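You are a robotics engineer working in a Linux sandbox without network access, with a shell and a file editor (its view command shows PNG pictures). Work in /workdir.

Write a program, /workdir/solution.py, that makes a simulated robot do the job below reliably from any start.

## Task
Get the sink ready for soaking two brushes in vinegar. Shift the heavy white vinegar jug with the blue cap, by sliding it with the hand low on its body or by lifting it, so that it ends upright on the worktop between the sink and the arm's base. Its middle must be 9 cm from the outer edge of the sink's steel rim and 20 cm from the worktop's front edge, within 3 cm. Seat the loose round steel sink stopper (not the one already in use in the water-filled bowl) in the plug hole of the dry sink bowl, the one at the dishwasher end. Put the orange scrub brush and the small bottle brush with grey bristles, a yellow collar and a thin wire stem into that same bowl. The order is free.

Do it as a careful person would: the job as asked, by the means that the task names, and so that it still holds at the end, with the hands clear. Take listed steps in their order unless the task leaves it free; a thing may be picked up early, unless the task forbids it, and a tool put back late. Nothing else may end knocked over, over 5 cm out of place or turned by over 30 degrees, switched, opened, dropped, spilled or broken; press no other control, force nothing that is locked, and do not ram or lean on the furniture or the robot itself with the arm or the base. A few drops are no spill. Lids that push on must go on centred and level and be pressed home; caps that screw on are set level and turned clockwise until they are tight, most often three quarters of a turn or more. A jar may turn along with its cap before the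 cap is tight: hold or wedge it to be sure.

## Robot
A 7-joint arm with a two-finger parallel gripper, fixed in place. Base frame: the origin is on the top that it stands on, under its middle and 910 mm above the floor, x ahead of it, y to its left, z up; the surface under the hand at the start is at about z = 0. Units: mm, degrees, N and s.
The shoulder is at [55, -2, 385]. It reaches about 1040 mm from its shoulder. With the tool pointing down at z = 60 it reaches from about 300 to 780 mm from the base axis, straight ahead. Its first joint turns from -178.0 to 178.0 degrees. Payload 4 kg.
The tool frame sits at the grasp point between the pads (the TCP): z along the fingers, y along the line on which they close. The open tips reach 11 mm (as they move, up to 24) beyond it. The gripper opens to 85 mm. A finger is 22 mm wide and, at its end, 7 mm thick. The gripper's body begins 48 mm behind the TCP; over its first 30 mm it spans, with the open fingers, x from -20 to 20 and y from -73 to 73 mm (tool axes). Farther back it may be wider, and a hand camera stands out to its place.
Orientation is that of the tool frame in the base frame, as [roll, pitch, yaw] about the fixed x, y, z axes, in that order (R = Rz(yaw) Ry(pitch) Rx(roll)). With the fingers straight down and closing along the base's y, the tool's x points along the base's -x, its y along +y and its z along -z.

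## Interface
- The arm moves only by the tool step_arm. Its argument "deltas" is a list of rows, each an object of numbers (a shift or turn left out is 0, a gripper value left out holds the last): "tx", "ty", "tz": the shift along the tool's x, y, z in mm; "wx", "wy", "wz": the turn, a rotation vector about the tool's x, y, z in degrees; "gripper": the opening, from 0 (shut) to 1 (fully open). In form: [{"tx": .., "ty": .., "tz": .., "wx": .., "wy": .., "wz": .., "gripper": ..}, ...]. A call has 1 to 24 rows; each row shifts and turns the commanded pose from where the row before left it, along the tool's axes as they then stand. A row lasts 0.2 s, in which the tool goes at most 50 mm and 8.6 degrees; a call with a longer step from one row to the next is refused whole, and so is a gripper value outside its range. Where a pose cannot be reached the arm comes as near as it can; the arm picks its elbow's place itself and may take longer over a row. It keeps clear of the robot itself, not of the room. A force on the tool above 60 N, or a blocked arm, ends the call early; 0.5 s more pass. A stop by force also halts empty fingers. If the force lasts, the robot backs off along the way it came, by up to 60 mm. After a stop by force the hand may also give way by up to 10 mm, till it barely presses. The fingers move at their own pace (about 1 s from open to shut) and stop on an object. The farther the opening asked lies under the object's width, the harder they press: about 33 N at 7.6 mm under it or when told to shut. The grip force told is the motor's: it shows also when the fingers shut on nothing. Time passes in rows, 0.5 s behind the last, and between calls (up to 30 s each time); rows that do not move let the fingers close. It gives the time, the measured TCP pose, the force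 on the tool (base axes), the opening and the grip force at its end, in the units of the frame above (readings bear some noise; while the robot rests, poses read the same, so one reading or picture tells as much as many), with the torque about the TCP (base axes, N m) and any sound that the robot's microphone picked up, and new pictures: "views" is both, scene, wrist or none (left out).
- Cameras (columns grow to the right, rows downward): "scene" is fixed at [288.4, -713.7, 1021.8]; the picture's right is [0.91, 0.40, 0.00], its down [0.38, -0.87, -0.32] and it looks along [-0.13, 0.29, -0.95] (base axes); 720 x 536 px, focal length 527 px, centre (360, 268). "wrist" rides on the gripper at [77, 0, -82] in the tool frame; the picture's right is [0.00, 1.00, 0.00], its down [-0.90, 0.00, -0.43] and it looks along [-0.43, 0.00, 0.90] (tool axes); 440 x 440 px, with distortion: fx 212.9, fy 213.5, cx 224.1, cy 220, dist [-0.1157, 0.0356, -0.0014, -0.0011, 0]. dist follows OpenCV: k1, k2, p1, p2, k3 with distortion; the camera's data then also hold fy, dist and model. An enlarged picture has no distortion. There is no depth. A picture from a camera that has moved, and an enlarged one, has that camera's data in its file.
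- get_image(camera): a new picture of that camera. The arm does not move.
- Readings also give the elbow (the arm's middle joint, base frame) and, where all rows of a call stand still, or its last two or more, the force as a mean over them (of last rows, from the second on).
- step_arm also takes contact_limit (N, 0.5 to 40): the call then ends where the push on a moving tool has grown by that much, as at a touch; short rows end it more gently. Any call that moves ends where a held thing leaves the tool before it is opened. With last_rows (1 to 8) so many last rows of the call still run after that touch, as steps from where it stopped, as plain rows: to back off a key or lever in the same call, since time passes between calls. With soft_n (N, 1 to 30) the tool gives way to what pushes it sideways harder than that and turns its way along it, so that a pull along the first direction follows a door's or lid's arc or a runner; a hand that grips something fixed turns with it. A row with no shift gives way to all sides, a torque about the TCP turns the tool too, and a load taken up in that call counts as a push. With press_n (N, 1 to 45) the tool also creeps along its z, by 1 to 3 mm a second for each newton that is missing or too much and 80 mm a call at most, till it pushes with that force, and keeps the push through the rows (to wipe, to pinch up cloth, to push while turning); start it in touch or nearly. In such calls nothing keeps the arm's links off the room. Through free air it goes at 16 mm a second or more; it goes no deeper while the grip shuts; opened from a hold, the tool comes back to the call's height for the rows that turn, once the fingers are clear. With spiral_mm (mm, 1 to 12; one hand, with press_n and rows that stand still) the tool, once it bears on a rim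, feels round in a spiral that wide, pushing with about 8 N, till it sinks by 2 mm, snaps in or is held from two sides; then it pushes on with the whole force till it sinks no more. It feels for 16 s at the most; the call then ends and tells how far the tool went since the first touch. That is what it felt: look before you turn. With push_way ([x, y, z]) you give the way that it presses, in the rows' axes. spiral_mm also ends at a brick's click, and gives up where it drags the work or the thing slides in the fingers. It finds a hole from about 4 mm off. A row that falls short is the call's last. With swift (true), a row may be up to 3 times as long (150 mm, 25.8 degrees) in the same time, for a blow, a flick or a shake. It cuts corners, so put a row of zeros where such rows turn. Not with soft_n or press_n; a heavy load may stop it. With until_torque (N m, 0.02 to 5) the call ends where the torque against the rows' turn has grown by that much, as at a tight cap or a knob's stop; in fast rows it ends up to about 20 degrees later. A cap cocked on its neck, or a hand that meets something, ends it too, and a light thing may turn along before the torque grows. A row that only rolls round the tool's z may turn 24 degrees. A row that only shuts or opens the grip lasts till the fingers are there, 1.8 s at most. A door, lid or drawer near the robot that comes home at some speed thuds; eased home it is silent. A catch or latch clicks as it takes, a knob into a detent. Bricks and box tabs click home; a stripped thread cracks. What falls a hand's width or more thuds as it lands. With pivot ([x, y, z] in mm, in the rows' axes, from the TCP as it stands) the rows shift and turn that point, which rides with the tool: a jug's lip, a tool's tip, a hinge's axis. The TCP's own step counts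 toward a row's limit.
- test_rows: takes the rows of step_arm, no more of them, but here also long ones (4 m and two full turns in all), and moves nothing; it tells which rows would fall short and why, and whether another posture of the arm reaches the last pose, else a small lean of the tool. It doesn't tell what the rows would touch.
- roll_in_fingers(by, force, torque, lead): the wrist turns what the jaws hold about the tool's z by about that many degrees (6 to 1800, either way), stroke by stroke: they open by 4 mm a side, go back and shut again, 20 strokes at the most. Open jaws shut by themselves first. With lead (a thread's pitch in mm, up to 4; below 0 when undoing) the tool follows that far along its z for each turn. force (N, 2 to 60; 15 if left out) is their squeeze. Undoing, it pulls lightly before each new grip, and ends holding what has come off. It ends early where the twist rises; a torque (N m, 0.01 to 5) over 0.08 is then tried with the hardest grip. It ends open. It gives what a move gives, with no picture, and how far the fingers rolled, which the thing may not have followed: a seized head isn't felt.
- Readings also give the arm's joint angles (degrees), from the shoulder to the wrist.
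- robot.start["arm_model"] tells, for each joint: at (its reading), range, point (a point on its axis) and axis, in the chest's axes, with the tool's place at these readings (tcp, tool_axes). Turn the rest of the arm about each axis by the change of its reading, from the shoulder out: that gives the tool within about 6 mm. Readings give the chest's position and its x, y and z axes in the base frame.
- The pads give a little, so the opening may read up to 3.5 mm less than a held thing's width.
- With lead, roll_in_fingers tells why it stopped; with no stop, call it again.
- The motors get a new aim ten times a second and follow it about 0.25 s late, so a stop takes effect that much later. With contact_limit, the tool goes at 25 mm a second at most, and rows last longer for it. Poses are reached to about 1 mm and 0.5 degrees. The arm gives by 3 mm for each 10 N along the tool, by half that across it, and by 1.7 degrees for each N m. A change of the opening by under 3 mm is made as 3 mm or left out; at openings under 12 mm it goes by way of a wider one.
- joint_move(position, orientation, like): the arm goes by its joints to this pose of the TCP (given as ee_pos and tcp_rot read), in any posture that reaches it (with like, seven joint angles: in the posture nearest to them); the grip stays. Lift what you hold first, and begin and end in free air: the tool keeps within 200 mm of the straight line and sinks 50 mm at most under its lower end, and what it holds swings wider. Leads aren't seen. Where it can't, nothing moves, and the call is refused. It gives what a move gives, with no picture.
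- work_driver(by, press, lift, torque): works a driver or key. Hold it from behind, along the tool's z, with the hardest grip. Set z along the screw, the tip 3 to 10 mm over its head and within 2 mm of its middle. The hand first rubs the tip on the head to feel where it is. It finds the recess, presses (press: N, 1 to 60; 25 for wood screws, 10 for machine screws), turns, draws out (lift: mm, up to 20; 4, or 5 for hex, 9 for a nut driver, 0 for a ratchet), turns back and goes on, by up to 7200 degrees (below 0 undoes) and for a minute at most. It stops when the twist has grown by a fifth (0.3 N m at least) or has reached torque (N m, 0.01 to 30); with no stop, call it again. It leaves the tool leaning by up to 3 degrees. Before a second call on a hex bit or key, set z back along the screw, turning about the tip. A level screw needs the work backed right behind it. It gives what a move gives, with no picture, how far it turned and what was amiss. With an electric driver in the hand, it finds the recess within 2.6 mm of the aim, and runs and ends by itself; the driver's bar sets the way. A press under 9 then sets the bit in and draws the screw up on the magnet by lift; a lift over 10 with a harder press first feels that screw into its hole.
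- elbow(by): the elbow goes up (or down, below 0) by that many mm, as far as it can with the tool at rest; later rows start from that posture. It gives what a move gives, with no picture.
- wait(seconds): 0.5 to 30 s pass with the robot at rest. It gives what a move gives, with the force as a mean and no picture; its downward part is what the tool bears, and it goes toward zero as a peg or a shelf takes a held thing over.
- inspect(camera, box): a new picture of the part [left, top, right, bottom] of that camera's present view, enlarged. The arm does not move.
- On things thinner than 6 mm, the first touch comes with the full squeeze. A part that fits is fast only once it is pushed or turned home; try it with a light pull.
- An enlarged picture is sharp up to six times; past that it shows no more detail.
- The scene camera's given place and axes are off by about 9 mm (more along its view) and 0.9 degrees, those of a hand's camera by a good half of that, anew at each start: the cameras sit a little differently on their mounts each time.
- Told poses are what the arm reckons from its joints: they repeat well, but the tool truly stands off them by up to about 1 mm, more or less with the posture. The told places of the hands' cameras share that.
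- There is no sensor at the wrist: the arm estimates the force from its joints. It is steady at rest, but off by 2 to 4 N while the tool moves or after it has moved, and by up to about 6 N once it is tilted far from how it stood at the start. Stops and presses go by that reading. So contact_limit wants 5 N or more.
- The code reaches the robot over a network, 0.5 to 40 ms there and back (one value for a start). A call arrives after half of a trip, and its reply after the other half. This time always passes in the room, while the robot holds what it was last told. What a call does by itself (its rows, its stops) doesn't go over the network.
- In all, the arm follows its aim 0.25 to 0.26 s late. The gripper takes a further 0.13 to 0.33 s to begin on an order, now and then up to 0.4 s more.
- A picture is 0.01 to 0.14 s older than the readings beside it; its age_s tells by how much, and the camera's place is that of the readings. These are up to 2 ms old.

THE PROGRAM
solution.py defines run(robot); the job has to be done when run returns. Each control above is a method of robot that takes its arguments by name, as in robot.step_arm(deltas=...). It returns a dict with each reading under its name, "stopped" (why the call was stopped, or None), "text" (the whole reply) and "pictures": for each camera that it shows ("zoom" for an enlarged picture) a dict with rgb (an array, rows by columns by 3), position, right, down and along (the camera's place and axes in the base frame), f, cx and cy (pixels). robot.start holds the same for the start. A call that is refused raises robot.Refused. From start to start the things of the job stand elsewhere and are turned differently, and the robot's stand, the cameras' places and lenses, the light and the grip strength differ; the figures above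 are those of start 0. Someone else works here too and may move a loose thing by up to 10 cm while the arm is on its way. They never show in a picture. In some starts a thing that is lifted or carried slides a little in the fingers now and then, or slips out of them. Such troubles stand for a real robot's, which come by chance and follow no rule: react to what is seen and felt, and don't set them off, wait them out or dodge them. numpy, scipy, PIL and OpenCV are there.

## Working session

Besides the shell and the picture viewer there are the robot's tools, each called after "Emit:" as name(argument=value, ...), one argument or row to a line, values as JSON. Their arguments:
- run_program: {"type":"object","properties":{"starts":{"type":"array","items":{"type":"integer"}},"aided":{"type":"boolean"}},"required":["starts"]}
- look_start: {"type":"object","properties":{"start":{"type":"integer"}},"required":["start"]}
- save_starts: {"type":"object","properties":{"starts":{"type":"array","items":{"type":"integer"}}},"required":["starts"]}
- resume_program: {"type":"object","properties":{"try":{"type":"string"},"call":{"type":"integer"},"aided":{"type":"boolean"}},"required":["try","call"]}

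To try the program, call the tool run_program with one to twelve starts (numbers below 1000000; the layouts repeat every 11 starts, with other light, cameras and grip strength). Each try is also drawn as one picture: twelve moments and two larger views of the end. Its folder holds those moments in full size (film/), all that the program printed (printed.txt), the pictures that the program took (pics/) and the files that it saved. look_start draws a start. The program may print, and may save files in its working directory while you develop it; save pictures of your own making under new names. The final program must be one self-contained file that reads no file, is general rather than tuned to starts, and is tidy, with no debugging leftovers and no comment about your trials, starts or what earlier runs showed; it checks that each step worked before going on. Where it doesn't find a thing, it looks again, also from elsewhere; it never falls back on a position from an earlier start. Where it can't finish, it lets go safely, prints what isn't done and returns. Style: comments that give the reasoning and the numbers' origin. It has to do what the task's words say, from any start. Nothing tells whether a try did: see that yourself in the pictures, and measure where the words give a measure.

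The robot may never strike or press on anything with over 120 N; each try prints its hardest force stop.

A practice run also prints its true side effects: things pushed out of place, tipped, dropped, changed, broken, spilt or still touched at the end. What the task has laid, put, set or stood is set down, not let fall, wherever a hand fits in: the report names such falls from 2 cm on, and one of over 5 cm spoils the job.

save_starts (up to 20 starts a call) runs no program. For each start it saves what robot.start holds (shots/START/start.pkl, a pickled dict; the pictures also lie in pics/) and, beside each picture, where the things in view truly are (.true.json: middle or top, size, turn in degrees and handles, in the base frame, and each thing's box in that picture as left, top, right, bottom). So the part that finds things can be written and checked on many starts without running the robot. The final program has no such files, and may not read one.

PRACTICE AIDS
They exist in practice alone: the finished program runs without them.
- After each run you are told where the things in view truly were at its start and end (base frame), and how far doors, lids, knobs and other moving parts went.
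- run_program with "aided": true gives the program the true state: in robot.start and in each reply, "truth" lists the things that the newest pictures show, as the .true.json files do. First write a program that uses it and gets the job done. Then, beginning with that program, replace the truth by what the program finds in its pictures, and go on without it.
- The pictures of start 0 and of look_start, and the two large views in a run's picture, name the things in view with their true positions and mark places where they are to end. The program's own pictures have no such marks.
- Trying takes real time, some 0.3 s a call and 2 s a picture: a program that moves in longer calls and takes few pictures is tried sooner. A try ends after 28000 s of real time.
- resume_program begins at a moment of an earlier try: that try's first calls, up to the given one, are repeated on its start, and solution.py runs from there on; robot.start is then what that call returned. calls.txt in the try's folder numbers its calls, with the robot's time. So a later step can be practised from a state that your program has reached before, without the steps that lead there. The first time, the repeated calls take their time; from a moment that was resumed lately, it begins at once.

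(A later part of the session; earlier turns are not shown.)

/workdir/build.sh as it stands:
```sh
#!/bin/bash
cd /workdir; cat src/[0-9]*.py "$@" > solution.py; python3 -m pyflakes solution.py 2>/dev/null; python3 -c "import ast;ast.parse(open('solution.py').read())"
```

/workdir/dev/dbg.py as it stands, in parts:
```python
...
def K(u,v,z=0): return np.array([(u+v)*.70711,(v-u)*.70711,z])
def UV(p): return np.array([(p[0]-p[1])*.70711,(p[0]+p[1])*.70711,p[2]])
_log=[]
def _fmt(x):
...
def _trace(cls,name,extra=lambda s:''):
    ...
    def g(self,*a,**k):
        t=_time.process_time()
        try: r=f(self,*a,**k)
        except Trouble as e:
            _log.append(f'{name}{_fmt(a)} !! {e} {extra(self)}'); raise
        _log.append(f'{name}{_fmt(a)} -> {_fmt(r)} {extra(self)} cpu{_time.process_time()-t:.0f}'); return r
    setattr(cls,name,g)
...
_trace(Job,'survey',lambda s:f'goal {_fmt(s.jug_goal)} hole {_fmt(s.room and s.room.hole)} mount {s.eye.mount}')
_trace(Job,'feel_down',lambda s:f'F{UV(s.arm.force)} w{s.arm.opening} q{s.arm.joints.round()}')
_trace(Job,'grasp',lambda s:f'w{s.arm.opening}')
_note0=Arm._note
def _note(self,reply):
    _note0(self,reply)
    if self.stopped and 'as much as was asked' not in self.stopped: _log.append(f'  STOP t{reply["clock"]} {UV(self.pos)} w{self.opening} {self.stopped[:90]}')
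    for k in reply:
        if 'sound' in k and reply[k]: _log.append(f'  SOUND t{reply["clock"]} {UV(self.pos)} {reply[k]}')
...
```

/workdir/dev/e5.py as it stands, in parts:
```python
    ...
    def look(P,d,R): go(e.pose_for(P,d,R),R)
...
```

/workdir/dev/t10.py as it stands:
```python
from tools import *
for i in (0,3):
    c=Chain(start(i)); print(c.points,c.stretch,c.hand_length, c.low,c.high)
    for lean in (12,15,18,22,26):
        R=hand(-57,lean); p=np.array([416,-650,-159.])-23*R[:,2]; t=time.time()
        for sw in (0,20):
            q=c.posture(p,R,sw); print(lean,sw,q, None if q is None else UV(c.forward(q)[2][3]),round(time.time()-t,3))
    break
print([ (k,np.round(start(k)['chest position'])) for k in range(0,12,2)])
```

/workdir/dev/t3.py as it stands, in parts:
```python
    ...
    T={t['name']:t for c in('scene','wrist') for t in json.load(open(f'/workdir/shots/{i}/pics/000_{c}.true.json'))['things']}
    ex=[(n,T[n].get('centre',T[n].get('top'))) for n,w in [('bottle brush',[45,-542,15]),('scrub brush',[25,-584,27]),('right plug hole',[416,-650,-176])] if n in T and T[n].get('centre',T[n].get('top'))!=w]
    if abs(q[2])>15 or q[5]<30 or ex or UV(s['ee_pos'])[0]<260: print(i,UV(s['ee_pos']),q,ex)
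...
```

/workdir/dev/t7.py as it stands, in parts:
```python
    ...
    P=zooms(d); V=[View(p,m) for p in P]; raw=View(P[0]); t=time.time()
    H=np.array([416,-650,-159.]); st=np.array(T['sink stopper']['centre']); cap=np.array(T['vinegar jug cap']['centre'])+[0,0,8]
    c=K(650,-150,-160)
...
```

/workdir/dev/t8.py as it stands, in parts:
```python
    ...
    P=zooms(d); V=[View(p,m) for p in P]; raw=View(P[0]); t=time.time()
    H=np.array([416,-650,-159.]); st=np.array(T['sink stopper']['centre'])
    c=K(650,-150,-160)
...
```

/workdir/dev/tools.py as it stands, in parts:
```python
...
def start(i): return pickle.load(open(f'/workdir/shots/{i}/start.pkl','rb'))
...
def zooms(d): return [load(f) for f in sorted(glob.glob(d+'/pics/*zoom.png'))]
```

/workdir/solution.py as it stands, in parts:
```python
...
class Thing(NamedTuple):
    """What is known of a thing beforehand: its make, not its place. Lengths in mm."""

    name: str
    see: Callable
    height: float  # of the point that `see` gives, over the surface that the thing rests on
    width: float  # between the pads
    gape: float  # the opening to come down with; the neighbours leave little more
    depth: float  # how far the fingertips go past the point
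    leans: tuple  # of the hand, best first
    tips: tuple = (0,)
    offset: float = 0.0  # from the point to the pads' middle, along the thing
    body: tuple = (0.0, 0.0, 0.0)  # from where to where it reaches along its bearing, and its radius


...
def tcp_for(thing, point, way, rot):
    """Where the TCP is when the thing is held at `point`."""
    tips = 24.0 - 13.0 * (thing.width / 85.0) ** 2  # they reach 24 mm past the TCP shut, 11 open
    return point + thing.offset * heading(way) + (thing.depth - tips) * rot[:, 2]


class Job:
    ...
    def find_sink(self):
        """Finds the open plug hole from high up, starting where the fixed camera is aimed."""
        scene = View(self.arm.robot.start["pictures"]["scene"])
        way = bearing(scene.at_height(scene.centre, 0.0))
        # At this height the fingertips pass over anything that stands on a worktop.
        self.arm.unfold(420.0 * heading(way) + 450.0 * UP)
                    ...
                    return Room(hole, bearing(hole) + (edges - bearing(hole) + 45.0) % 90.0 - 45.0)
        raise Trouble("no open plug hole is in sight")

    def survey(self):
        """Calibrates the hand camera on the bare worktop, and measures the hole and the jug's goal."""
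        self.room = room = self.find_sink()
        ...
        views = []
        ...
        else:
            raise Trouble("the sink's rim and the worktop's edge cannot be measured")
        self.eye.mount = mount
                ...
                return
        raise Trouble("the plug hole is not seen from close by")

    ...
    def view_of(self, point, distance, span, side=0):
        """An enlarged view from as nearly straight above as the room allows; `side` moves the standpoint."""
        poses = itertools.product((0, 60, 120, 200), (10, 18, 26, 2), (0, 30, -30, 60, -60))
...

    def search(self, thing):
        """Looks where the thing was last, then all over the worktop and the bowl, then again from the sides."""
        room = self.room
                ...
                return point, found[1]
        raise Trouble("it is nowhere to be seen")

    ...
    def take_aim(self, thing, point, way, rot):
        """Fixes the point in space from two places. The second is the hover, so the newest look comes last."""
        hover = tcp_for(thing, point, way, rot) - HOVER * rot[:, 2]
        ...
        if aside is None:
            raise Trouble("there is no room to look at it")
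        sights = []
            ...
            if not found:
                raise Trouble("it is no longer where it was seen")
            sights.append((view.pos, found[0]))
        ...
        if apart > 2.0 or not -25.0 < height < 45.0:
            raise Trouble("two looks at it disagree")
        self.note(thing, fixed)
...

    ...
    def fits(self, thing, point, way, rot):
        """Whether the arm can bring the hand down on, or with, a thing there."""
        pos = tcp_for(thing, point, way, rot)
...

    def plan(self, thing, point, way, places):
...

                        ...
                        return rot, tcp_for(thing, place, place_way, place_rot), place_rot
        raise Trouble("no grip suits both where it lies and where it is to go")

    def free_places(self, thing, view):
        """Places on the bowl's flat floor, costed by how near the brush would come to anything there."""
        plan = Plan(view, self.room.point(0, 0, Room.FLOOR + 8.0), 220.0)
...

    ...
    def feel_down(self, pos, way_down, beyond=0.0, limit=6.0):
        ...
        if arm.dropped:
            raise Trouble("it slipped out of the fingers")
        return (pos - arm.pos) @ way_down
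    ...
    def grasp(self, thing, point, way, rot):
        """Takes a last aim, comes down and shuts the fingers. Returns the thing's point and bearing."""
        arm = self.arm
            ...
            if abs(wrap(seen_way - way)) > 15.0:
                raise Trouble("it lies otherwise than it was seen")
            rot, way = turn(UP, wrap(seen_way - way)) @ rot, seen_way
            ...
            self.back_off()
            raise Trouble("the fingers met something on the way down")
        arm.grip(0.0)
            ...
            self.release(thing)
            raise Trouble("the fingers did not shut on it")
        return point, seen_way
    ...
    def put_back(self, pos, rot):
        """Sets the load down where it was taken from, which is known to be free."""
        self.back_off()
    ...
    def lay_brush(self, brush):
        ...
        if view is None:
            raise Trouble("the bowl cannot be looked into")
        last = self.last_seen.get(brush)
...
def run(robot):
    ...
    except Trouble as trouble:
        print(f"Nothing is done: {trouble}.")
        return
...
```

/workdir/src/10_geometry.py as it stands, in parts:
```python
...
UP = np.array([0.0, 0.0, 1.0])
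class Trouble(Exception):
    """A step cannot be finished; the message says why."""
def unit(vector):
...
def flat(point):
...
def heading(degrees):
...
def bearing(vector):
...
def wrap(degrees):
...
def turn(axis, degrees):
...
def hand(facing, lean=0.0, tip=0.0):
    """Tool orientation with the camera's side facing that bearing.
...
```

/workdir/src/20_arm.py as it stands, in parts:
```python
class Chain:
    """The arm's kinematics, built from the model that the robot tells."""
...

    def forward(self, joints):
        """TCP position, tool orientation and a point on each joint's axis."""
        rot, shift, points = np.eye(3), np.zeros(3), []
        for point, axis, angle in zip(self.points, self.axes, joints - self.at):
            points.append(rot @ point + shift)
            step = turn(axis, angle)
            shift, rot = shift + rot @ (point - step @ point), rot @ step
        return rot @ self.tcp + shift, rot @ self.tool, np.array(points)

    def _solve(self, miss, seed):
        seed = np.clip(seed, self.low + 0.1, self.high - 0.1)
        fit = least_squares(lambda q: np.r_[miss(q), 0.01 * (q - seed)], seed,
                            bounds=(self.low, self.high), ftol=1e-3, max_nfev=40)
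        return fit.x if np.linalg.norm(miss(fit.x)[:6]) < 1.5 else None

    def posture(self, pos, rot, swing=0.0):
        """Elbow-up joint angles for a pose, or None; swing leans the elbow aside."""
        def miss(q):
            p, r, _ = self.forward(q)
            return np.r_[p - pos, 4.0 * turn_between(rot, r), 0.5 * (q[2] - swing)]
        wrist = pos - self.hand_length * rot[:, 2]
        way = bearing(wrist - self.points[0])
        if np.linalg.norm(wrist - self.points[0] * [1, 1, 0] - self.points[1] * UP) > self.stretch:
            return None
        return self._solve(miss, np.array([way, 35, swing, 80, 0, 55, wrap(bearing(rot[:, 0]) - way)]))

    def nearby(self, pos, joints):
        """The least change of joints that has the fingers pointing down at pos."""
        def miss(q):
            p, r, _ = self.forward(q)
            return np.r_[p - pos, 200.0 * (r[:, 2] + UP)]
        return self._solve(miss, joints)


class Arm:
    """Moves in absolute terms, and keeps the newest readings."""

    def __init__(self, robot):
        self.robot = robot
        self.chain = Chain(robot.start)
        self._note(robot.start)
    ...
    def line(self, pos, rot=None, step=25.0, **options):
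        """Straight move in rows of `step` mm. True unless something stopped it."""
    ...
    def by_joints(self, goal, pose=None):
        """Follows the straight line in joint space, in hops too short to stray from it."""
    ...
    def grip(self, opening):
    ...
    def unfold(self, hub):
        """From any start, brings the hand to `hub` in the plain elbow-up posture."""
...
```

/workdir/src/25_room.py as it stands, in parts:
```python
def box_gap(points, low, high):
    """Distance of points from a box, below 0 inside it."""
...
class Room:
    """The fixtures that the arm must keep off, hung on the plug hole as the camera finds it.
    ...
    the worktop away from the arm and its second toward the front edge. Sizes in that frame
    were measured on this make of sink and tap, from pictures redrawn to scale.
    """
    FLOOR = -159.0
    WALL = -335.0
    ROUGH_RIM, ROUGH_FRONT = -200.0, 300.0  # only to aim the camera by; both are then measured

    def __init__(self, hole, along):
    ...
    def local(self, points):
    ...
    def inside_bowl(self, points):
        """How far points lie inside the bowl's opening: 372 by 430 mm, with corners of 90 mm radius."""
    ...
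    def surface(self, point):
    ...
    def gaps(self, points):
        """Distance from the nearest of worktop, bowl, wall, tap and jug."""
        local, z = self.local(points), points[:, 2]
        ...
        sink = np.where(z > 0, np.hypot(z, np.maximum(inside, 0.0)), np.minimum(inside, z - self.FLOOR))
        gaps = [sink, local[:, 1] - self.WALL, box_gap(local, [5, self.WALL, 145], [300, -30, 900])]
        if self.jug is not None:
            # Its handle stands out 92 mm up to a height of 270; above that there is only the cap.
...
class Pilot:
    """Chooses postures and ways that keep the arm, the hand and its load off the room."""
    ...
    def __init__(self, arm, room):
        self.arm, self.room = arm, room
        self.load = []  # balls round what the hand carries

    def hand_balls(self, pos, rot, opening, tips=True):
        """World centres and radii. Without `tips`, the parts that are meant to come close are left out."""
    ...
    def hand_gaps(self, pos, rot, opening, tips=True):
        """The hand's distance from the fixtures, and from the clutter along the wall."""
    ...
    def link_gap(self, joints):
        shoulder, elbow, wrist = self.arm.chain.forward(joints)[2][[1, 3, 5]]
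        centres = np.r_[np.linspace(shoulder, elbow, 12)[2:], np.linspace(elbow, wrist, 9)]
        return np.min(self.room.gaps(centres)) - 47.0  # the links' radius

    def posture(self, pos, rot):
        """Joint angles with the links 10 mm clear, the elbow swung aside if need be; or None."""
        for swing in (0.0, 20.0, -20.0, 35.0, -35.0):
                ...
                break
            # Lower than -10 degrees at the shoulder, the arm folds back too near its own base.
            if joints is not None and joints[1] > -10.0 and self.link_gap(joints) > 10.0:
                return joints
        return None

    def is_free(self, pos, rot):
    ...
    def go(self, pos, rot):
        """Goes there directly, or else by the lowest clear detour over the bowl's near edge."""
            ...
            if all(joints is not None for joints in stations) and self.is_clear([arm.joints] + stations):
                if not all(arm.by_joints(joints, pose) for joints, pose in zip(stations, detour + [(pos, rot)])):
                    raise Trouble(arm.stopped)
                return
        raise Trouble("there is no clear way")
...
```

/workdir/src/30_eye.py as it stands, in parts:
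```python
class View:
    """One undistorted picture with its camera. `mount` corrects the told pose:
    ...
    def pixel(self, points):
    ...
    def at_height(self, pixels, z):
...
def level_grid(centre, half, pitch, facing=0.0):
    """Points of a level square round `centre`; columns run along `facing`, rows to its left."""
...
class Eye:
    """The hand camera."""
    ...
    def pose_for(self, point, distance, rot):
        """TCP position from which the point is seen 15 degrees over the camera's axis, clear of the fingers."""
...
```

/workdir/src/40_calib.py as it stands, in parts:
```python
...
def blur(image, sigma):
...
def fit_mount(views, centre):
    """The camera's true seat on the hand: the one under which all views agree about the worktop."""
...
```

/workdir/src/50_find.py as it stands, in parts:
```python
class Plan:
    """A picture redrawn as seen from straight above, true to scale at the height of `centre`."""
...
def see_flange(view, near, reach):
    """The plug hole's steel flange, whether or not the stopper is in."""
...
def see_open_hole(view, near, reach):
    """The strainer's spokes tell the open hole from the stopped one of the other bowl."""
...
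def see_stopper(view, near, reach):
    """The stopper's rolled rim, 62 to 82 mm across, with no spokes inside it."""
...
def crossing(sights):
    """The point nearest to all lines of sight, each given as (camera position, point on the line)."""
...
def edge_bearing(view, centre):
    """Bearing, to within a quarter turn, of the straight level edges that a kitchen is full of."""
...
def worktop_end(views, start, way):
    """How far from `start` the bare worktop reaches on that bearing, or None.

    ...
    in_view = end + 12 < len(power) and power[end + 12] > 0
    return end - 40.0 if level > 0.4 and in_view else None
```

```bash
cd /workdir; python3 - <<'EOF'
s=open('src/25_room.py').read()
s=s.replace('''"""Distance from the nearest of worktop, bowl, wall, tap and jug."""''','''"""Distance from the nearest of worktop, bowl, wall, tap, wall cabinet and jug."""''')
s=s.replace('''        gaps = [sink, local[:, 1] - self.WALL, box_gap(local, [5, self.WALL, 145], [300, -30, 900])]
''','''        gaps = [sink, local[:, 1] - self.WALL, box_gap(local, [5, self.WALL, 145], [300, -30, 900]),
                box_gap(local, [-2000, self.WALL, 490], [-665, -15, 2000])]
''')
s=s.replace('''        centres = np.r_[np.linspace(shoulder, elbow, 12)[2:], np.linspace(elbow, wrist, 9)]
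        return np.min(self.room.gaps(centres)) - 47.0  # the links' radius
''','''        centres = np.r_[np.linspace(shoulder, elbow, 12)[2:], np.linspace(elbow, wrist, 9)]
        # The links are 47 mm in radius, and pass each other side by side at the elbow.
        radii = np.maximum(47.0, 72.0 - 0.25 * np.linalg.norm(centres - elbow, axis=1))
        return np.min(self.room.gaps(centres) - radii)
''')
s=s.replace('''        self.load = []  # balls round what the hand carries
''','''        self.load = []  # balls round what the hand carries
        self.shunned = []  # postures on the way to which the arm met something
''')
s=s.replace('''            # Lower than -10 degrees at the shoulder, the arm folds back too near its own base.
            if joints is not None and joints[1] > -10.0 and self.link_gap(joints) > 10.0:
                return joints
''','''            # Lower than -10 degrees at the shoulder, the arm folds back too near its own base.
            if (joints is not None and joints[1] > -10.0 and self.link_gap(joints) > 12.0
                    and all(np.abs(joints - other)[:4].max() > 8.0 for other in self.shunned)):
                return joints
''').replace("with the links 10 mm clear","with the links 12 mm clear")
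s=s.replace('''                if not all(arm.by_joints(joints, pose) for joints, pose in zip(stations, detour + [(pos, rot)])):
                    raise Trouble(arm.stopped)
''','''                for joints, pose in zip(stations, detour + [(pos, rot)]):
                    if not arm.by_joints(joints, pose):
                        self.shunned += [] if arm.dropped else [joints]
                        raise Trouble(arm.stopped)
''')
open('src/25_room.py','w').write(s)
EOF
cat > src/60_job.py <<'EOF'
class Thing(NamedTuple):
    """What is known of a thing beforehand: its make, not its place. Lengths in mm."""

    name: str
    see: Callable
    height: float  # of the point that `see` gives, over the surface that the thing rests on
    width: float  # between the pads
    gape: float  # the opening to come down with; the neighbours leave little more
    depth: float  # how far the fingertips go past the point
    body: tuple  # balls that cover it: (place along its bearing, radius)
    leans: tuple = (0,)  # of the hand, best first
    tips: tuple = (0,)
    offset: float = 0.0  # from the point to the pads' middle, along the thing


# The arm reaches the bowl's floor only with the hand leaning, and a thing that is to lie level
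# there must be picked up with that same lean. The stopper is held by its 16 mm ball knob.
STOPPER = Thing("sink stopper", see_stopper, 14, 16, 28, -3, ((0, 41),), (18, 22, 15, 26))
# The caddy's lip stops one finger early, the more so the more the hand leans or tips.
SCRUB_BRUSH = Thing("scrub brush", see_scrub_brush, 10, 24, 36, 4,
                    ((-28, 13), (0, 13), (28, 10), (56, 9), (85, 15), (113, 15)), (10, 15, 20), (0, 6, -6))
# The pads are 22 mm wide and the bristles begin 13 mm from the collar's middle.
BOTTLE_BRUSH = Thing("bottle brush", see_bottle_brush, 12, 6, 17, 8,
                     ((-46, 18), (-28, 18), (0, 4), (28, 4), (56, 4), (84, 4), (110, 4)),
                     (14, 19), (0, 6, -6, 12, -12), offset=10)
# The cap is 17 mm high; the fingertips go 6 mm past it and stay well over the jug's shoulder.
JUG = Thing("vinegar jug", see_jug, 317, 46, 70, 23, ((0, 23),))

HOVER = 140.0  # from this far back along the tool, the camera sees a thing whole, over the fingers
ATTEMPTS = 6


def tcp_for(thing, point, way, rot):
    """Where the TCP is when the thing is held at `point`."""
    tips = 24.0 - 13.0 * (thing.width / 85.0) ** 2  # they reach 24 mm past the TCP shut, 11 open
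    return point + thing.offset * heading(way) + (thing.depth - tips) * rot[:, 2]


class Job:
    def __init__(self, robot):
        self.arm = Arm(robot)
        self.eye = Eye(self.arm)
        self.room = self.pilot = self.jug_goal = None
        self.last_seen = {}

    # ---- Getting to know the room

    def find_sink(self):
        """Finds the open plug hole from high up, starting where the fixed camera is aimed."""
        scene = View(self.arm.robot.start["pictures"]["scene"])
        way = bearing(scene.at_height(scene.centre, 0.0))
        # At this height the fingertips pass over anything that stands on a worktop.
        self.arm.unfold(420.0 * heading(way) + 450.0 * UP)
        for swing, radius in itertools.product((0, 15, -15), (420.0, 480.0)):
            pose = radius * heading(way + swing) + 450.0 * UP, hand(way + swing, 25)
            if not self.arm.by_joints(self.arm.chain.posture(*pose), pose):
                raise Trouble(self.arm.stopped)
            for aside in (0, 15, -15):
                spot = 780.0 * heading(way + swing + aside) + Room.FLOOR * UP  # about the end of the arm's reach
                found = see_open_hole(self.eye.look(spot, 440.0), spot, 160.0)
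                found = found and see_open_hole(self.eye.look(found[0], 200.0), found[0], 30.0)
                if found:
                    hole = found[0]
                    edges = edge_bearing(self.eye.look(), 0.85 * flat(hole))
                    return Room(hole, bearing(hole) + (edges - bearing(hole) + 45.0) % 90.0 - 45.0)
        raise Trouble("no open plug hole is in sight")

    def survey(self):
        """Calibrates the hand camera on the bare worktop, and measures the hole and the jug's goal."""
        self.room = room = self.find_sink()
        self.pilot = Pilot(self.arm, room)
        self.search(JUG)
        rough_goal = room.point(Room.ROUGH_RIM - 90.0, Room.ROUGH_FRONT - 200.0)
        corner = room.point(Room.ROUGH_RIM - 70.0, Room.ROUGH_FRONT - 150.0)
        views = []
        for skew in (0.0, 25.0, -25.0):
            # The camera's seat on the hand shows only in views that differ in turn, lean and distance.
            for distance, facing, lean, tip in ((480, 0, 10, 0), (490, -70, 5, 0), (500, 70, 5, 0), (480, 0, -10, 0),
                                                (600, 0, 12, 14), (500, 0, 12, -16)):
                rot = hand(bearing(corner) + facing + skew, lean, tip)
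                pos = self.eye.pose_for(corner, distance, rot)
                if self.pilot.is_free(pos, rot):
                    self.pilot.go(pos, rot)
                    views.append(self.eye.look(corner, 440.0))
            mount = fit_mount(views, corner) if len(views) > 3 else None
            rim = worktop_end(views, rough_goal, room.along)
            front = worktop_end(views, corner, room.along + 90.0)
            if mount is not None and rim is not None and front is not None:
                break
        else:
            raise Trouble("the sink's rim and the worktop's edge cannot be measured")
        self.eye.mount = mount
        # The task's measures: 9 cm from the rim's outer edge and 20 cm from the front edge.
        self.jug_goal = room.point(room.local(rim)[0] - 90.0, room.local(front)[1] - 200.0)
        for side in (0, 1, -1):
            view = self.view_of(room.hole, 320.0, 190.0, side)
            found = view and see_flange(view, room.hole, 35.0)
            if found:
                room.hole = found[0]
                return
        raise Trouble("the plug hole is not seen from close by")

    # ---- Looking for things

    def view_of(self, point, distance, span, side=0):
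        """An enlarged view from as nearly straight above as the room allows; `side` moves the standpoint."""
        poses = itertools.product((0, 60, 120, 200), (10, 18, 26, 2), (0, 30, -30, 60, -60))
        for extra, lean, facing in sorted(poses, key=lambda p: p[0] + 8 * abs(p[1] - 10) + abs(p[2])):
            rot = hand(bearing(point) + facing, lean, 14.0 * side)
            pos = self.eye.pose_for(point, distance + extra, rot)
            if self.pilot.is_free(pos, rot):
                self.pilot.go(pos, rot)
                return self.eye.look(point, span)
        return None

    def search(self, thing):
        """Looks where the thing was last, then all over the worktop and the bowl, then again from the sides."""
        room = self.room
        if thing is JUG:
            spots = [room.point(ahead, aside) for ahead, aside in ((-380, 60), (-300, -80), (-480, 0))]
            distance, span, reach = 260.0, 450.0, 170.0
        else:
            spots = [room.point(ahead, aside) for aside in (-180, -10, 160) for ahead in (-290, -440)]
            spots += [room.point(ahead, aside, Room.FLOOR) for aside in (60, -90) for ahead in (-50, 70)]
            distance, span, reach = 420.0, 320.0, 110.0
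        if thing in self.last_seen:
            last = flat(self.last_seen[thing]) + room.surface(self.last_seen[thing]) * UP
            spots = sorted(spots + [last], key=lambda spot: np.linalg.norm(flat(spot - last)))
        for side, spot in itertools.product((0, 1, -1), spots):
            near = spot + thing.height * UP
            view = self.view_of(near, distance, span, side)
            found = view and thing.see(view, near, reach)
            if found:
                # What is seen past the rim may lie on another surface than the one looked at.
                point = view.at_height(view.pixel(found[0]), room.surface(found[0]) + thing.height)
                self.note(thing, point)
                return point, found[1]
        raise Trouble("it is nowhere to be seen")

    def note(self, thing, point):
        self.last_seen[thing] = point
        if thing is JUG:
            self.room.jug = point

    def take_aim(self, thing, point, way, rot):
        """Fixes the point in space from two places. The second is the hover, so the newest look comes last."""
        hover = tcp_for(thing, point, way, rot) - HOVER * rot[:, 2]
        # A step toward the camera's side would hide the thing behind the fingers.
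        asides = [hover + rise * UP + (100.0 + rise / 4) * axis for rise in (0, 80, 160, 240)
                  for axis in (rot[:, 1], -rot[:, 1], -rot[:, 0])]
        aside = next((pos for pos in asides if self.pilot.is_free(pos, rot)), None)
        if aside is None:
            raise Trouble("there is no room to look at it")
        places = [along for along, _ in thing.body]
        sights = []
        for pos in (aside, hover):
            self.pilot.go(pos, rot)
            view = self.eye.look(point + np.mean(places) * heading(way), 150.0 + np.ptp(places) / 2)
            found = thing.see(view, point, 35.0)
            if not found:
                raise Trouble("it is no longer where it was seen")
            sights.append((view.pos, found[0]))
        fixed = crossing(sights)
        resting = self.room.surface(fixed) + thing.height
        apart = max(np.linalg.norm(np.cross(unit(seen - camera), fixed - camera)) for camera, seen in sights)
        if apart > 2.5 or not -25.0 < fixed[2] - resting < 45.0:
            raise Trouble("two looks at it disagree")
        # The two looks give the height to about 5 mm: enough to tell whether it lies on top of something.
        point = view.at_height(view.pixel(found[0]), resting if fixed[2] < resting + 8.0 else fixed[2])
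        self.note(thing, point)
        return point, found[1]

    # ---- Planning

    def fits(self, thing, point, way, rot):
        """Whether the arm can bring the hand down on, or with, a thing there."""
        stops = tcp_for(thing, point, way, rot) - np.array([0.0, HOVER / 2, HOVER])[:, None] * rot[:, 2]
        return (self.arm.chain.reaches(stops[0], rot)
                and all(self.pilot.hand_gaps(stop, rot, thing.gape, tips=False)[0] > 3.0 for stop in stops)
                and all(self.pilot.posture(stop, rot) is not None for stop in stops[::2]))

    def grips(self, thing, point, way):
        """Possible grips as (cost, twist, lean, tip), best first: upright, yet tipped away from what is near."""
        def cost(twist, lean, tip):
            rot = hand(way + twist, lean, tip)
            gap, clutter = self.pilot.hand_gaps(tcp_for(thing, point, way, rot), rot, thing.gape, tips=False)
            return (0.05 * abs(twist) + 4 * thing.leans.index(lean) + 0.4 * abs(tip)
                    - min(gap, 25.0) - 0.5 * min(clutter, 15.0))

        twists = range(-90, 91, 15) if thing is STOPPER else (0, 180)
        grips = sorted((cost(*grip), *grip) for grip in itertools.product(twists, thing.leans, thing.tips))
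        return (grip for grip in grips if self.fits(thing, point, way, hand(way + grip[1], *grip[2:])))

    def plan(self, thing, point, way, places):
        """The best pair of a grip and one of the places (point, bearing, cost).

        Returns the tool's orientation for the grip, and its pose at the place.
        """
        best, choice = np.inf, None
        for grip_cost, twist, lean, tip in self.grips(thing, point, way):
            if grip_cost + min(cost for _, _, cost in places) > best - 3.0:
                break
            # The farther the hand faces from straight out, the less its lean helps the arm to reach.
            # A few degrees more lean let a brush down on one end first, which does no harm.
            options = [(grip_cost + cost + 0.03 * abs(wrap(place_way + twist - bearing(place))) + 0.5 * extra,
                        place, place_way, extra)
                       for place, place_way, cost in places for extra in ((0,) if thing is STOPPER else (0, 5))]
            for cost, place, place_way, extra in sorted(options, key=lambda option: option[0]):
                if cost >= best:
                    break
                rot = hand(place_way + twist, lean + extra)
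                if self.fits(thing, place, place_way, rot):
                    best, choice = cost, (hand(way + twist, lean, tip), tcp_for(thing, place, place_way, rot), rot)
        if choice is None:
            raise Trouble("no grip suits both where it lies and where it is to go")
        return choice

    def free_places(self, brush):
        """Places on the bowl's flat floor, costed by how near the brush would come to anything there."""
        room, middle = self.room, self.room.point(0.0, 0.0, Room.FLOOR + brush.height)
        view = self.view_of(middle, 440.0, 380.0)
        if view is None:
            raise Trouble("the bowl cannot be looked into")
        plan = Plan(view, middle, 220.0)
        image = np.log(plan.rgb.astype(np.float32) + 20.0)
        # Bare steel shades off smoothly; anything that lies on it has a sharp outline.
        sharp = np.abs(blur(image, 1.0) - blur(image, 2.5)).max(axis=-1) > 0.06
        taken = (sharp | ~plan.valid) & (room.inside_bowl(plan.grid) > Room.FILLET + 10.0)
        room_left = ndimage.distance_transform_edt(~taken) * plan.pitch
        along, radii = np.array(brush.body + ((brush.offset, brush.gape / 2 + 8.0),)).T  # with the fingers
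        points = level_grid(middle, 170.0, 10.0, room.along).reshape(-1, 3)
        places = []
        for way in room.along + np.arange(0, 360, 15):
            body = points[:, None] + along[:, None] * heading(way)
            cells = (body - plan.grid[0, 0]) / plan.pitch
            spare = ndimage.map_coordinates(room_left, [cells[..., 1], cells[..., 0]], order=0) - radii
            inside = room.inside_bowl(body) - radii - Room.FILLET
            # Laid along the floor's edge, it leaves the most room for the next.
            costs = np.maximum(8.0 - spare, 0.0).sum(axis=1) + 0.1 * inside.mean(axis=1)
            on_floor = inside.min(axis=1) > 0
            places += [(point, way, cost) for point, cost in zip(points[on_floor], costs[on_floor])]
        return places

    # ---- Handling

    def feel_down(self, pos, way_down, beyond, limit=6.0):
        """Goes to `pos` and up to `beyond` it, slowly at the end, till it touches. Returns how far short it ended."""
        arm = self.arm
        if arm.line(pos - 20.0 * way_down, contact_limit=limit + 4.0):
            arm.line(pos + beyond * way_down, step=2.5, contact_limit=limit)
        if arm.dropped:
            raise Trouble("it slipped out of the fingers")
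        return (pos - arm.pos) @ way_down

    def back_off(self):
        self.arm.line(self.arm.pos - HOVER * self.arm.rot[:, 2])

    def release(self, thing):
        self.pilot.load = []
        self.arm.grip(thing.gape)
        self.back_off()

    def grasp(self, thing, point, way, rot):
        """Takes a last aim, comes down and shuts the fingers. Returns the thing's point and bearing."""
        arm = self.arm
        arm.grip(thing.gape)
        point, seen_way = self.take_aim(thing, point, way, rot)
        if thing in (SCRUB_BRUSH, BOTTLE_BRUSH):
            if abs(wrap(seen_way - way)) > 15.0:
                raise Trouble("it lies otherwise than it was seen")
            rot, way = turn(UP, wrap(seen_way - way)) @ rot, seen_way
        pos = tcp_for(thing, point, way, rot)
        # Low things are gripped as deep as the fingers can go, so these feel for what lies beneath.
        if (not arm.line(pos - 80.0 * rot[:, 2], rot, contact_limit=10.0)
                or self.feel_down(pos, rot[:, 2], 0.0 if thing is JUG else 7.0) > 9.0):
            self.back_off()
            raise Trouble("the fingers met something on the way down")
        arm.grip(0.0)
        if not 0.4 * thing.width < arm.opening < thing.width + 6.0:
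            self.release(thing)
            raise Trouble("the fingers did not shut on it")
        return point, seen_way

    def move_to_bowl(self, thing, point, way, places):
        arm, pilot = self.arm, self.pilot
        rot, place, place_rot = self.plan(thing, point, way, places)
        point, way = self.grasp(thing, point, way, rot)
        picked = arm.pos, arm.rot
        pilot.load = [(*(point + along * heading(way) - arm.pos) @ arm.rot, radius) for along, radius in thing.body]
        try:
            if not arm.line(arm.pos - 90.0 * arm.rot[:, 2], step=12.0):
                raise Trouble(arm.stopped)
            pilot.go(place - HOVER * place_rot[:, 2], place_rot)
            # The last stretch is straight down, so that nothing is dragged over the steel.
            arm.line(place + 45.0 * UP, contact_limit=10.0)
            if arm.stopped or self.feel_down(place, -UP, 12.0, 10.0 if thing is STOPPER else 6.0) > 40.0:
                raise Trouble(arm.stopped)
        except Trouble:
            if not arm.dropped:
                self.put_back(*picked)
            raise
        finally:
            self.note(thing, arm.pos)
            self.release(thing)

    def put_back(self, pos, rot):
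        """Sets the load down where it was taken from, which is known to be free."""
        self.back_off()
        self.pilot.go(pos - 90.0 * rot[:, 2], rot)
        self.feel_down(pos, rot[:, 2], 3.0)

    def shift_jug(self, cap, handle):
        arm = self.arm
        # With the pads toward and away from the handle, the handle's weight cannot swing the jug.
        way = min((handle + 90, handle - 90), key=lambda facing: abs(wrap(facing - bearing(cap))))
        cap, handle = self.grasp(JUG, cap, way, hand(way))
        rest = arm.pos + flat(self.jug_goal - jug_middle(cap, handle))
        try:
            # The arm gives 3 mm under it. Carried 12 mm over the worktop, it stays on its feet if it slips.
            if arm.line(arm.pos + 15.0 * UP, step=4.0):
                arm.line(rest + 13.0 * UP, contact_limit=12.0)
            if arm.dropped:
                raise Trouble("it slipped out of the fingers")
            self.feel_down(flat(arm.pos) + rest[2] * UP, -UP, 4.0, 14.0)
        finally:
            self.note(JUG, flat(arm.pos) + JUG.height * UP)
            self.release(JUG)

    # ---- The steps

    def stopper_is_seated(self):
        """Seated, its rim lies 3 mm under the bowl's floor, with 4 mm of play in the flange."""
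        hole = self.room.hole
        view = self.view_of(hole, 320.0, 190.0)
        found = view and see_stopper(view, hole - 3.0 * UP, 20.0)
        return bool(found) and np.linalg.norm(flat(found[0] - hole)) < 6.0

    def attend_to(self, thing, may_move):
        """Looks whether the thing is where it belongs, and says so; if it is not, has one go at it."""
        if thing is STOPPER and self.stopper_is_seated():
            return True
        point, way = self.search(thing)
        if thing is JUG and np.linalg.norm(flat(jug_middle(point, way) - self.jug_goal)) < 12.0:
            return True
        if thing in (SCRUB_BRUSH, BOTTLE_BRUSH) and self.room.surface(point) < 0:
            return True
        if may_move and thing is JUG:
            self.shift_jug(point, way)
        elif may_move and thing is STOPPER:
            # It is round, so the hand may face whichever way is easiest.
            hole = self.room.hole
            seats = [(hole - 3.0 * UP, bearing(hole) + turned, 0.0) for turned in range(-135, 136, 15)]
            self.move_to_bowl(thing, point, bearing(point), seats)
        elif may_move:
            self.move_to_bowl(thing, point, way, self.free_places(thing))
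        return False

    def finish(self, thing):
        for left in range(ATTEMPTS, -1, -1):
            try:
                if self.attend_to(thing, may_move=left > 0):
                    return True
            except Trouble as trouble:
                print(f"The {thing.name}: {trouble}.")
        return False


def jug_middle(cap, handle):
    """The body's middle is under the cap and the outline's 22 mm toward the handle; halfway serves for both."""
    return cap + 11.0 * heading(handle)


def run(robot):
    job = Job(robot)
    try:
        job.survey()
    except Trouble as trouble:
        print(f"Nothing is done: {trouble}.")
        return
    # The stopper goes in while the hole is free. The jug comes last: at its goal it is in the forearm's way.
    undone = [thing.name for thing in (STOPPER, SCRUB_BRUSH, BOTTLE_BRUSH, JUG) if not job.finish(thing)]
    print(f"Not in place: {', '.join(undone)}." if undone else "All is in place.")
EOF
python3 - <<'EOF'
s=open('/workdir/src/20_arm.py').read()
s=s.replace('''    def posture(self, pos, rot, swing=0.0):''','''    def reaches(self, pos, rot):
        shoulder = flat(self.points[0]) + self.points[1, 2] * UP
        return np.linalg.norm(pos - self.hand_length * rot[:, 2] - shoulder) < self.stretch

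    def posture(self, pos, rot, swing=0.0):''')
s=s.replace('''        wrist = pos - self.hand_length * rot[:, 2]
        way = bearing(wrist - self.points[0])
        if np.linalg.norm(wrist - self.points[0] * [1, 1, 0] - self.points[1] * UP) > self.stretch:
            return None
''','''        if not self.reaches(pos, rot):
            return None
        way = bearing(pos - self.hand_length * rot[:, 2] - self.points[0])
''')
open('/workdir/src/20_arm.py','w').write(s)
s=open('/workdir/src/25_room.py').read()
s=s.replace('''    WALL = -335.0
''','''    WALL = -335.0
    FILLET = 55.0  # the floor is flat from this far inside the bowl's opening
''')
open('/workdir/src/25_room.py','w').write(s)
s=open('/workdir/src/50_find.py').read()
s=s.replace('''"""How far from `start` the bare worktop reaches on that bearing, or None.''','''"""The point where the bare worktop ends, going from `start` on that bearing, or None.''')
s=s.replace("return end - 40.0 if level > 0.4 and in_view else None","return grid[60, end] if level > 0.4 and in_view else None")
open('/workdir/src/50_find.py','w').write(s)
s=open('/workdir/dev/dbg.py').read()
s=s.replace("w{self.opening} {self.stopped[:90]}","w{self.opening} q{self.joints.round()} {self.stopped[:60]}")
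s=s.replace("_log.append(f'{name}{_fmt(a)} !! {e}","_log.append(f'{name}{_fmt(a[:1])} !! {e}").replace("_log.append(f'{name}{_fmt(a)} -> ","_log.append(f'{name}{_fmt(a[:1])} -> ")
s=s.replace("_trace(Job,'grasp',lambda s:f'w{s.arm.opening}')","""_g=Arm.grip
def _grip(self,w):
    _g(self,w)
    if w==0: _log.append(f'  shut w{self.opening} at {UV(self.pos)}')
Arm.grip=_grip""").replace(" w{s.arm.opening} q{s.arm.joints.round()}"," w{s.arm.opening} el{UV(s.arm.chain.forward(s.arm.joints)[2][3]).round()}")
open('/workdir/dev/dbg.py','w').write(s)
EOF
./build.sh dev/dbg.py; cd dev; cat > t11.py <<'EOF'
from tools import *
class R: pass
r=R(); r.start=start(3); j=Job(r); j.room=Room(np.array([416,-650,-159.]),-45.); j.pilot=Pilot(j.arm,j.room); j.room.jug=K(337,-126,317)
exec(open('dbg.py').read().split('def _trace')[0])
Z=zooms('/workdir/runs/014_start3'); m=np.array([.68,.13,.09,-.4,7.5,-9.8])
v1=View(Z[15],m); v2=View(zooms('/workdir/runs/013_start3')[-1],m); v3=View(Z[21],m)
for th,pt,way,v in [(SCRUB_BRUSH,K(475,-396,10),134,v1),(BOTTLE_BRUSH,K(405,-350,13),-54,v2),(BOTTLE_BRUSH,K(405,-350,13),-54,v3),(SCRUB_BRUSH,K(450,-250,10),-40,v1)]:
    j.view_of=lambda *a:v
    t=time.time(); pl=j.free_places(th); rr=j.plan(th,pt,way,pl); print(_fmt(rr),len(pl),round(time.time()-t,1), [(round(g[0],1),)+g[1:] for g in itertools.islice(j.grips(th,pt,way),4)])
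H=j.room.hole
for pt in (K(524,-328,14),K(506,-232,14),K(700,-100,-145),K(820,-250,-145)):
    t=time.time()
    try: print(_fmt(j.plan(STOPPER,pt,bearing(pt),[(H-3*UP,w,0.) for w in bearing(H)+np.arange(-135,136,15)])),round(time.time()-t,1))
    except Trouble as e: print(e,round(time.time()-t,1))
EOF
python3 t11.py
```

```text
(hand(134,10,6), [ 690.5  -55.5 -130.3], hand(-45,10,-0)) 6293 1.1 [(np.float64(0.7), 0, 10, 6), (np.float64(2.6), 0, 10, 0), (np.float64(4.9), 0, 15, 6), (np.float64(6.7), 0, 15, 0)]
(hand(126,14,12), [ 809.1 -101.5 -131.9], hand(-60,19,-0)) 6068 4.6 [(np.float64(-24.3), 0, 14, -6), (np.float64(-22.7), 0, 14, 0), (np.float64(-20.7), 0, 19, -6), (np.float64(-19.2), 0, 19, 0)]
(hand(126,19,12), [ 759.5 -247.2 -132.4], hand(-75,24,-0)) 6068 23.0 [(np.float64(-24.3), 0, 14, -6), (np.float64(-22.7), 0, 14, 0), (np.float64(-20.7), 0, 19, -6), (np.float64(-19.2), 0, 19, 0)]
(hand(-40,10,6), [ 690.5  -55.5 -130.3], hand(-45,10,-0)) 6293 0.6 [(np.float64(-21.4), 0, 10, 6), (-21.1, 180, 10, -6), (np.float64(-17.4), 180, 15, 0), (-17.1, 180, 15, -6)]
(hand(-77,18,-0), [ 745.8 -163.7 -136.8], hand(-57,18,-0)) 0.3
(hand(-25,18,-0), [ 745.8 -163.7 -136.8], hand(-57,18,-0)) 0.4
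(hand(7,18,-0), [ 745.8 -163.7 -136.8], hand(-57,18,-0)) 0.4
no grip suits both where it lies and where it is to go 0.0
```

```bash
cd /workdir; cp src/20_arm.py dev/old_arm.py; python3 - <<'EOF'
s=open('src/20_arm.py').read()
a=s.index('    def forward(self'); b=s.index('class Arm:')
s=s[:a]+'''    def forward(self, joints):
        """TCP position, tool orientation, and a point on each joint's axis and its direction."""
        rot, shift, points, axes = np.eye(3), np.zeros(3), [], []
        for point, axis, angle in zip(self.points, self.axes, joints - self.at):
            points.append(rot @ point + shift)
            axes.append(rot @ axis)
            step = turn(axis, angle)
            shift, rot = shift + rot @ (point - step @ point), rot @ step
        return rot @ self.tcp + shift, rot @ self.tool, np.array(points), np.array(axes)

    def reaches(self, pos, rot):
        shoulder = flat(self.points[0]) + self.points[1, 2] * UP
        return np.linalg.norm(pos - self.hand_length * rot[:, 2] - shoulder) < self.stretch

    def posture(self, pos, rot, swing=0.0):
        """Elbow-up joint angles for a pose, or None; swing, the third joint's angle, leans the elbow aside."""
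        if not self.reaches(pos, rot):
            return None
        way = bearing(pos - self.hand_length * rot[:, 2] - self.points[0])
        joints, free = np.array([way, 35, swing, 80, 0, 55, wrap(bearing(rot[:, 0]) - way)]), np.arange(7) != 2
        for _ in range(30):  # damped Newton steps; a radian of the tool's turn counts as 200 mm
            now, turned, points, axes = self.forward(joints)
            miss = np.r_[pos - now, 200.0 * cv2.Rodrigues(rot @ turned.T)[0].ravel()]
            if np.linalg.norm(miss) < 0.5:
                return joints
            effect = np.c_[np.cross(axes, now - points), 200.0 * axes][free]
            step = np.degrees(np.linalg.solve(effect @ effect.T + 25.0 * np.eye(6), effect @ miss))
            joints[free] += step * min(1.0, 25.0 / np.abs(step).max())
            joints = np.clip(joints, self.low, self.high)
        return None

    def nearby(self, pos, joints):
        """The least change of joints that has the fingers pointing down at pos, or None."""
        def miss(trial):
            now, turned = self.forward(trial)[:2]
            return np.r_[now - pos, 200.0 * (turned[:, 2] + UP), 0.01 * (trial - joints)]
        fit = least_squares(miss, np.clip(joints, self.low + 0.1, self.high - 0.1),
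                            bounds=(self.low, self.high), ftol=1e-3, max_nfev=40)
        return fit.x if np.linalg.norm(fit.fun[:6]) < 1.5 else None


'''+s[b:]
open('src/20_arm.py','w').write(s)
s=open('src/60_job.py').read()
s=s.replace('''        taken = (sharp | ~plan.valid) & (room.inside_bowl(plan.grid) > Room.FILLET + 10.0)
''','''        flange = np.abs(np.linalg.norm(plan.grid - middle, axis=-1) - 54.0) < 12.0  # it is flush with the floor
        taken = (sharp | ~plan.valid) & ~flange & (room.inside_bowl(plan.grid) > Room.FILLET + 10.0)
''')
open('src/60_job.py','w').write(s)
EOF
cd dev; python3 t10.py | tail -11 | head -10; python3 t11.py; cat > t14.py <<'EOF'
from tools import *
c=Chain(start(3)); g={}; exec(open('../src/10_geometry.py').read()+open('old_arm.py').read(),g); o=g['Chain'](start(3))
rng=np.random.default_rng(0); n=[0,0,0,0]
for k in range(150):
    p=K(rng.uniform(300,800),rng.uniform(-400,50),rng.uniform(-150,450)); R=hand(rng.uniform(-180,180),rng.uniform(-10,26),rng.uniform(-14,14))
    a,b=c.posture(p,R),o.posture(p,R); n[(a is None)+2*(b is None)]+=1
    if (a is None)!=(b is None) or (a is not None and np.abs(a-b).max()>5): print(a,b)
print(n)
EOF
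python3 t14.py
```

```text
12 0 [-61.8  94.2   0.   32.4  -1.5  41.4   5.9] [442.7 -84.4 353.7] 0.009
12 20 [-56.8  94.5  20.   33.  -28.6  43.2  15.5] [451.9 -48.9 349.5] 0.018
15 0 [-62.   91.8   0.   40.   -2.3  33.3   6.8] [443.3 -85.5 371.5] 0.009
15 20 [-55.8  92.3  20.   40.5 -33.3  35.9  20.6] [454.5 -41.9 365.7] 0.019
18 0 [-62.1  90.1   0.   46.1  -3.6  25.9   8.1] [443.2 -86.5 384. ] 0.009
18 20 [-55.   90.7  20.   46.7 -39.6  29.5  27.2] [456.  -36.3 377.1] 0.017
22 0 [-62.3  88.6   0.   52.8  -6.9  16.8  11.5] [442.7 -87.7 395. ] 0.008
22 20 [-54.1  89.4  20.   53.5 -52.4  22.3  40.1] [457.1 -30.2 386.9] 0.017
26 0 [-62.4  87.8   0.   58.3 -16.7   8.3  21.5] [442.1 -88.9 400.9] 0.008
26 20 [-53.5  88.8  20.   59.  -73.3  17.3  60.7] [457.9 -25.3 391.5] 0.019
(hand(134,10,6), [ 690.5  -55.5 -130.3], hand(-45,10,-0)) 6293 0.7 [(np.float64(0.7), 0, 10, 6), (np.float64(2.6), 0, 10, 0), (np.float64(4.9), 0, 15, 6), (np.float64(6.7), 0, 15, 0)]
(hand(-54,14,-6), [ 779.9  -95.5 -131.5], hand(-45,14,-0)) 6068 0.4 [(np.float64(-24.3), 0, 14, -6), (np.float64(-22.7), 0, 14, 0), (np.float64(-20.7), 0, 19, -6), (np.float64(-19.2), 0, 19, 0)]
(hand(-54,14,-6), [ 739.9 -105.5 -131.5], hand(-45,14,-0)) 6068 1.8 [(np.float64(-24.3), 0, 14, -6), (np.float64(-22.7), 0, 14, 0), (np.float64(-20.7), 0, 19, -6), (np.float64(-19.2), 0, 19, 0)]
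(hand(-40,10,6), [ 690.5  -55.5 -130.3], hand(-45,10,-0)) 6293 0.3 [(np.float64(-21.4), 0, 10, 6), (-21.1, 180, 10, -6), (np.float64(-17.4), 180, 15, 0), (-17.1, 180, 15, -6)]
(hand(-77,18,-0), [ 745.8 -163.7 -136.8], hand(-57,18,-0)) 0.0
(hand(-25,18,-0), [ 745.8 -163.7 -136.8], hand(-57,18,-0)) 0.0
(hand(7,18,-0), [ 745.8 -163.7 -136.8], hand(-57,18,-0)) 0.1
no grip suits both where it lies and where it is to go 0.0
None [-69.6  76.9   0.1 100.5 -58.  -13.1  -7.9]
None [-34.6  45.7   0.1 133.  -68.5 -16.8 -40. ]
None [-53.8  81.4  -6.3  62.6   1.7  39.3 172. ]
None [-63.2  67.    0.  121.7 -80.4 -25.7 -51.1]
None [-73.6  64.7  -2.5  86.9  -8.1  21.2 172. ]
None [-71.8  55.4  -0.1 130.3  48.3 -18.8  48.8]
None [-54.7  14.9  -1.5 110.3   9.9  50.4 172. ]
None [-51.2  63.7  -0.5  48.8   7.   58.3 172. ]
[100, 8, 0, 42]
```

```bash
cd /workdir; python3 - <<'EOF'
s=open('src/20_arm.py').read()
s=s.replace('''            if np.linalg.norm(miss) < 0.5:
                return joints
''','''            if np.linalg.norm(miss) < 0.5:
                return joints if joints[5] > 5.0 else None  # a straight wrist would spin round
''')
open('src/20_arm.py','w').write(s)
EOF
./build.sh dev/dbg.py
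```

```text
(no output)
```

Emit:
run_program(
  starts=[3,1],
)

```text
start 3: the program ran to its end; ended at 264 s after 135 calls; force stops 0; side effects: none; picture: runs/016_start3/film.png
truly, at the start (base frame, mm): cleaning vinegar jug middle [169.0, -321.0, 157.0], turned 31.0 degrees; sink-side worktop top [293.0, -364.0, 0.0], turned 135.0 degrees; sink stopper middle [139.0, -603.0, 14.0], turned 135.0 degrees; right plug hole top [416.0, -650.0, -176.0], turned 135.0 degrees; bottle brush middle [45.0, -542.0, 15.0], turned 126.0 degrees; right sink bowl top [411.0, -672.0, -159.0], turned 135.0 degrees; scrub brush middle [25.0, -584.0, 27.0], turned 135.0 degrees; big plastic cup middle [280.0, -175.0, 142.0], turned 180.0 degrees; big plastic cup middle [280.0, -175.0, 122.0], turned 112.0 degrees; big plastic cup middle [280.0, -175.0, 103.0], turned 135.0 degrees; vinegar jug cap middle [149.0, -328.0, 309.0], turned 31.0 degrees
truly, at the end (base frame, mm): cleaning vinegar jug middle [288.0, -374.0, 157.0], turned 29.0 degrees; sink stopper middle [417.0, -650.0, -162.0], turned 155.0 degrees; right plug hole top [416.0, -650.0, -176.0], turned 135.0 degrees; bottle brush middle [431.0, -640.0, -149.0], turned 144.0 degrees; right sink bowl top [411.0, -672.0, -159.0], turned 135.0 degrees; scrub brush middle [486.0, -565.0, -150.0], turned -46.0 degrees; vinegar jug cap middle [267.0, -381.0, 309.0], turned 29.0 degrees; big plastic cup middle [280.0, -175.0, 142.0], turned 180.0 degrees; big plastic cup middle [280.0, -175.0, 122.0], turned 112.0 degrees; big plastic cup middle [280.0, -175.0, 103.0], turned 135.0 degrees
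truly, parts that move: pull-down spray head slides from 0 (shut) to 60 (open) mm: -0 at the start, -0 to -0 on the way, -0 at the end; soap dispenser pump slides from 0 (shut) to 14 (open) mm: -0 at the start, -0 to -0 on the way, -0 at the end; tap heat collar turns from 0 (shut) to 60 (open) degrees: 0 at the start, 0 to 0 on the way, 0 at the end; tap lever turns from 0 (shut) to 40 (open) degrees: 0 at the start, 0 to 0 on the way, 0 at the end; tap spout turns from 0 (shut) to -75 (open) degrees: 0 at the start, 0 to 0 on the way, 0 at the end; spray bottle trigger turns from 0 (shut) to 20 (open) degrees: -0 at the start, -0 to -0 on the way, -0 at the end
All is in place.

start 1: the program ran to its end; ended at 294 s after 144 calls; force stops 0; side effects: none; picture: runs/016_start1/film.png
truly, at the start (base frame, mm): cleaning vinegar jug middle [168.0, -270.0, 157.0], turned 136.0 degrees; sink-side worktop top [293.0, -364.0, 0.0], turned 135.0 degrees; sink stopper middle [179.0, -548.0, 14.0], turned -39.0 degrees; right plug hole top [416.0, -650.0, -176.0], turned 135.0 degrees; bottle brush middle [45.0, -542.0, 15.0], turned 126.0 degrees; right sink bowl top [411.0, -672.0, -159.0], turned 135.0 degrees; scrub brush middle [25.0, -584.0, 27.0], turned 135.0 degrees; spray bottle trigger middle [-278.0, -236.0, 225.0], turned to -0.0 degrees (shut 0.0, open 20.0); rinse aid cap middle [-36.0, -573.0, 121.0], turned 135.0 degrees; spray bottle middle [-304.0, -262.0, 135.0], turned -135.0 degrees; rinse aid bottle middle [-36.0, -573.0, 72.0], turned 135.0 degrees; vinegar jug cap middle [180.0, -288.0, 309.0], turned 136.0 degrees; dish brush middle [11.0, -680.0, 123.0], turned -45.0 degrees; golf ball middle [8.0, -617.0, 39.0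], turned 135.0 degrees; sink caddy middle [-5.0, -610.0, 48.0], turned 135.0 degrees; caddy drip tray middle [-4.0, -608.0, 2.0], turned 135.0 degrees
truly, at the end (base frame, mm): cleaning vinegar jug middle [274.0, -368.0, 157.0], turned 136.0 degrees; sink stopper middle [416.0, -650.0, -162.0], turned -80.0 degrees; right plug hole top [416.0, -650.0, -176.0], turned 135.0 degrees; bottle brush middle [453.0, -589.0, -146.0], turned 130.0 degrees; right sink bowl top [411.0, -672.0, -159.0], turned 135.0 degrees; scrub brush middle [483.0, -566.0, -150.0], turned -47.0 degrees; vinegar jug cap middle [287.0, -386.0, 309.0], turned 136.0 degrees; big plastic cup middle [280.0, -175.0, 142.0], turned 180.0 degrees; big plastic cup middle [280.0, -175.0, 122.0], turned 112.0 degrees; big plastic cup middle [280.0, -175.0, 103.0], turned 135.0 degrees
truly, parts that move: spray bottle trigger turns from 0 (shut) to 20 (open) degrees: -0 at the start, -0 to -0 on the way, -0 at the end; pull-down spray head slides from 0 (shut) to 60 (open) mm: -0 at the start, -0 to -0 on the way, -0 at the end; soap dispenser pump slides from 0 (shut) to 14 (open) mm: -0 at the start, -0 to -0 on the way, -0 at the end; tap heat collar turns from 0 (shut) to 60 (open) degrees: 0 at the start, 0 to 0 on the way, 0 at the end
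The sink stopper: the fingers did not shut on it.
All is in place.
```

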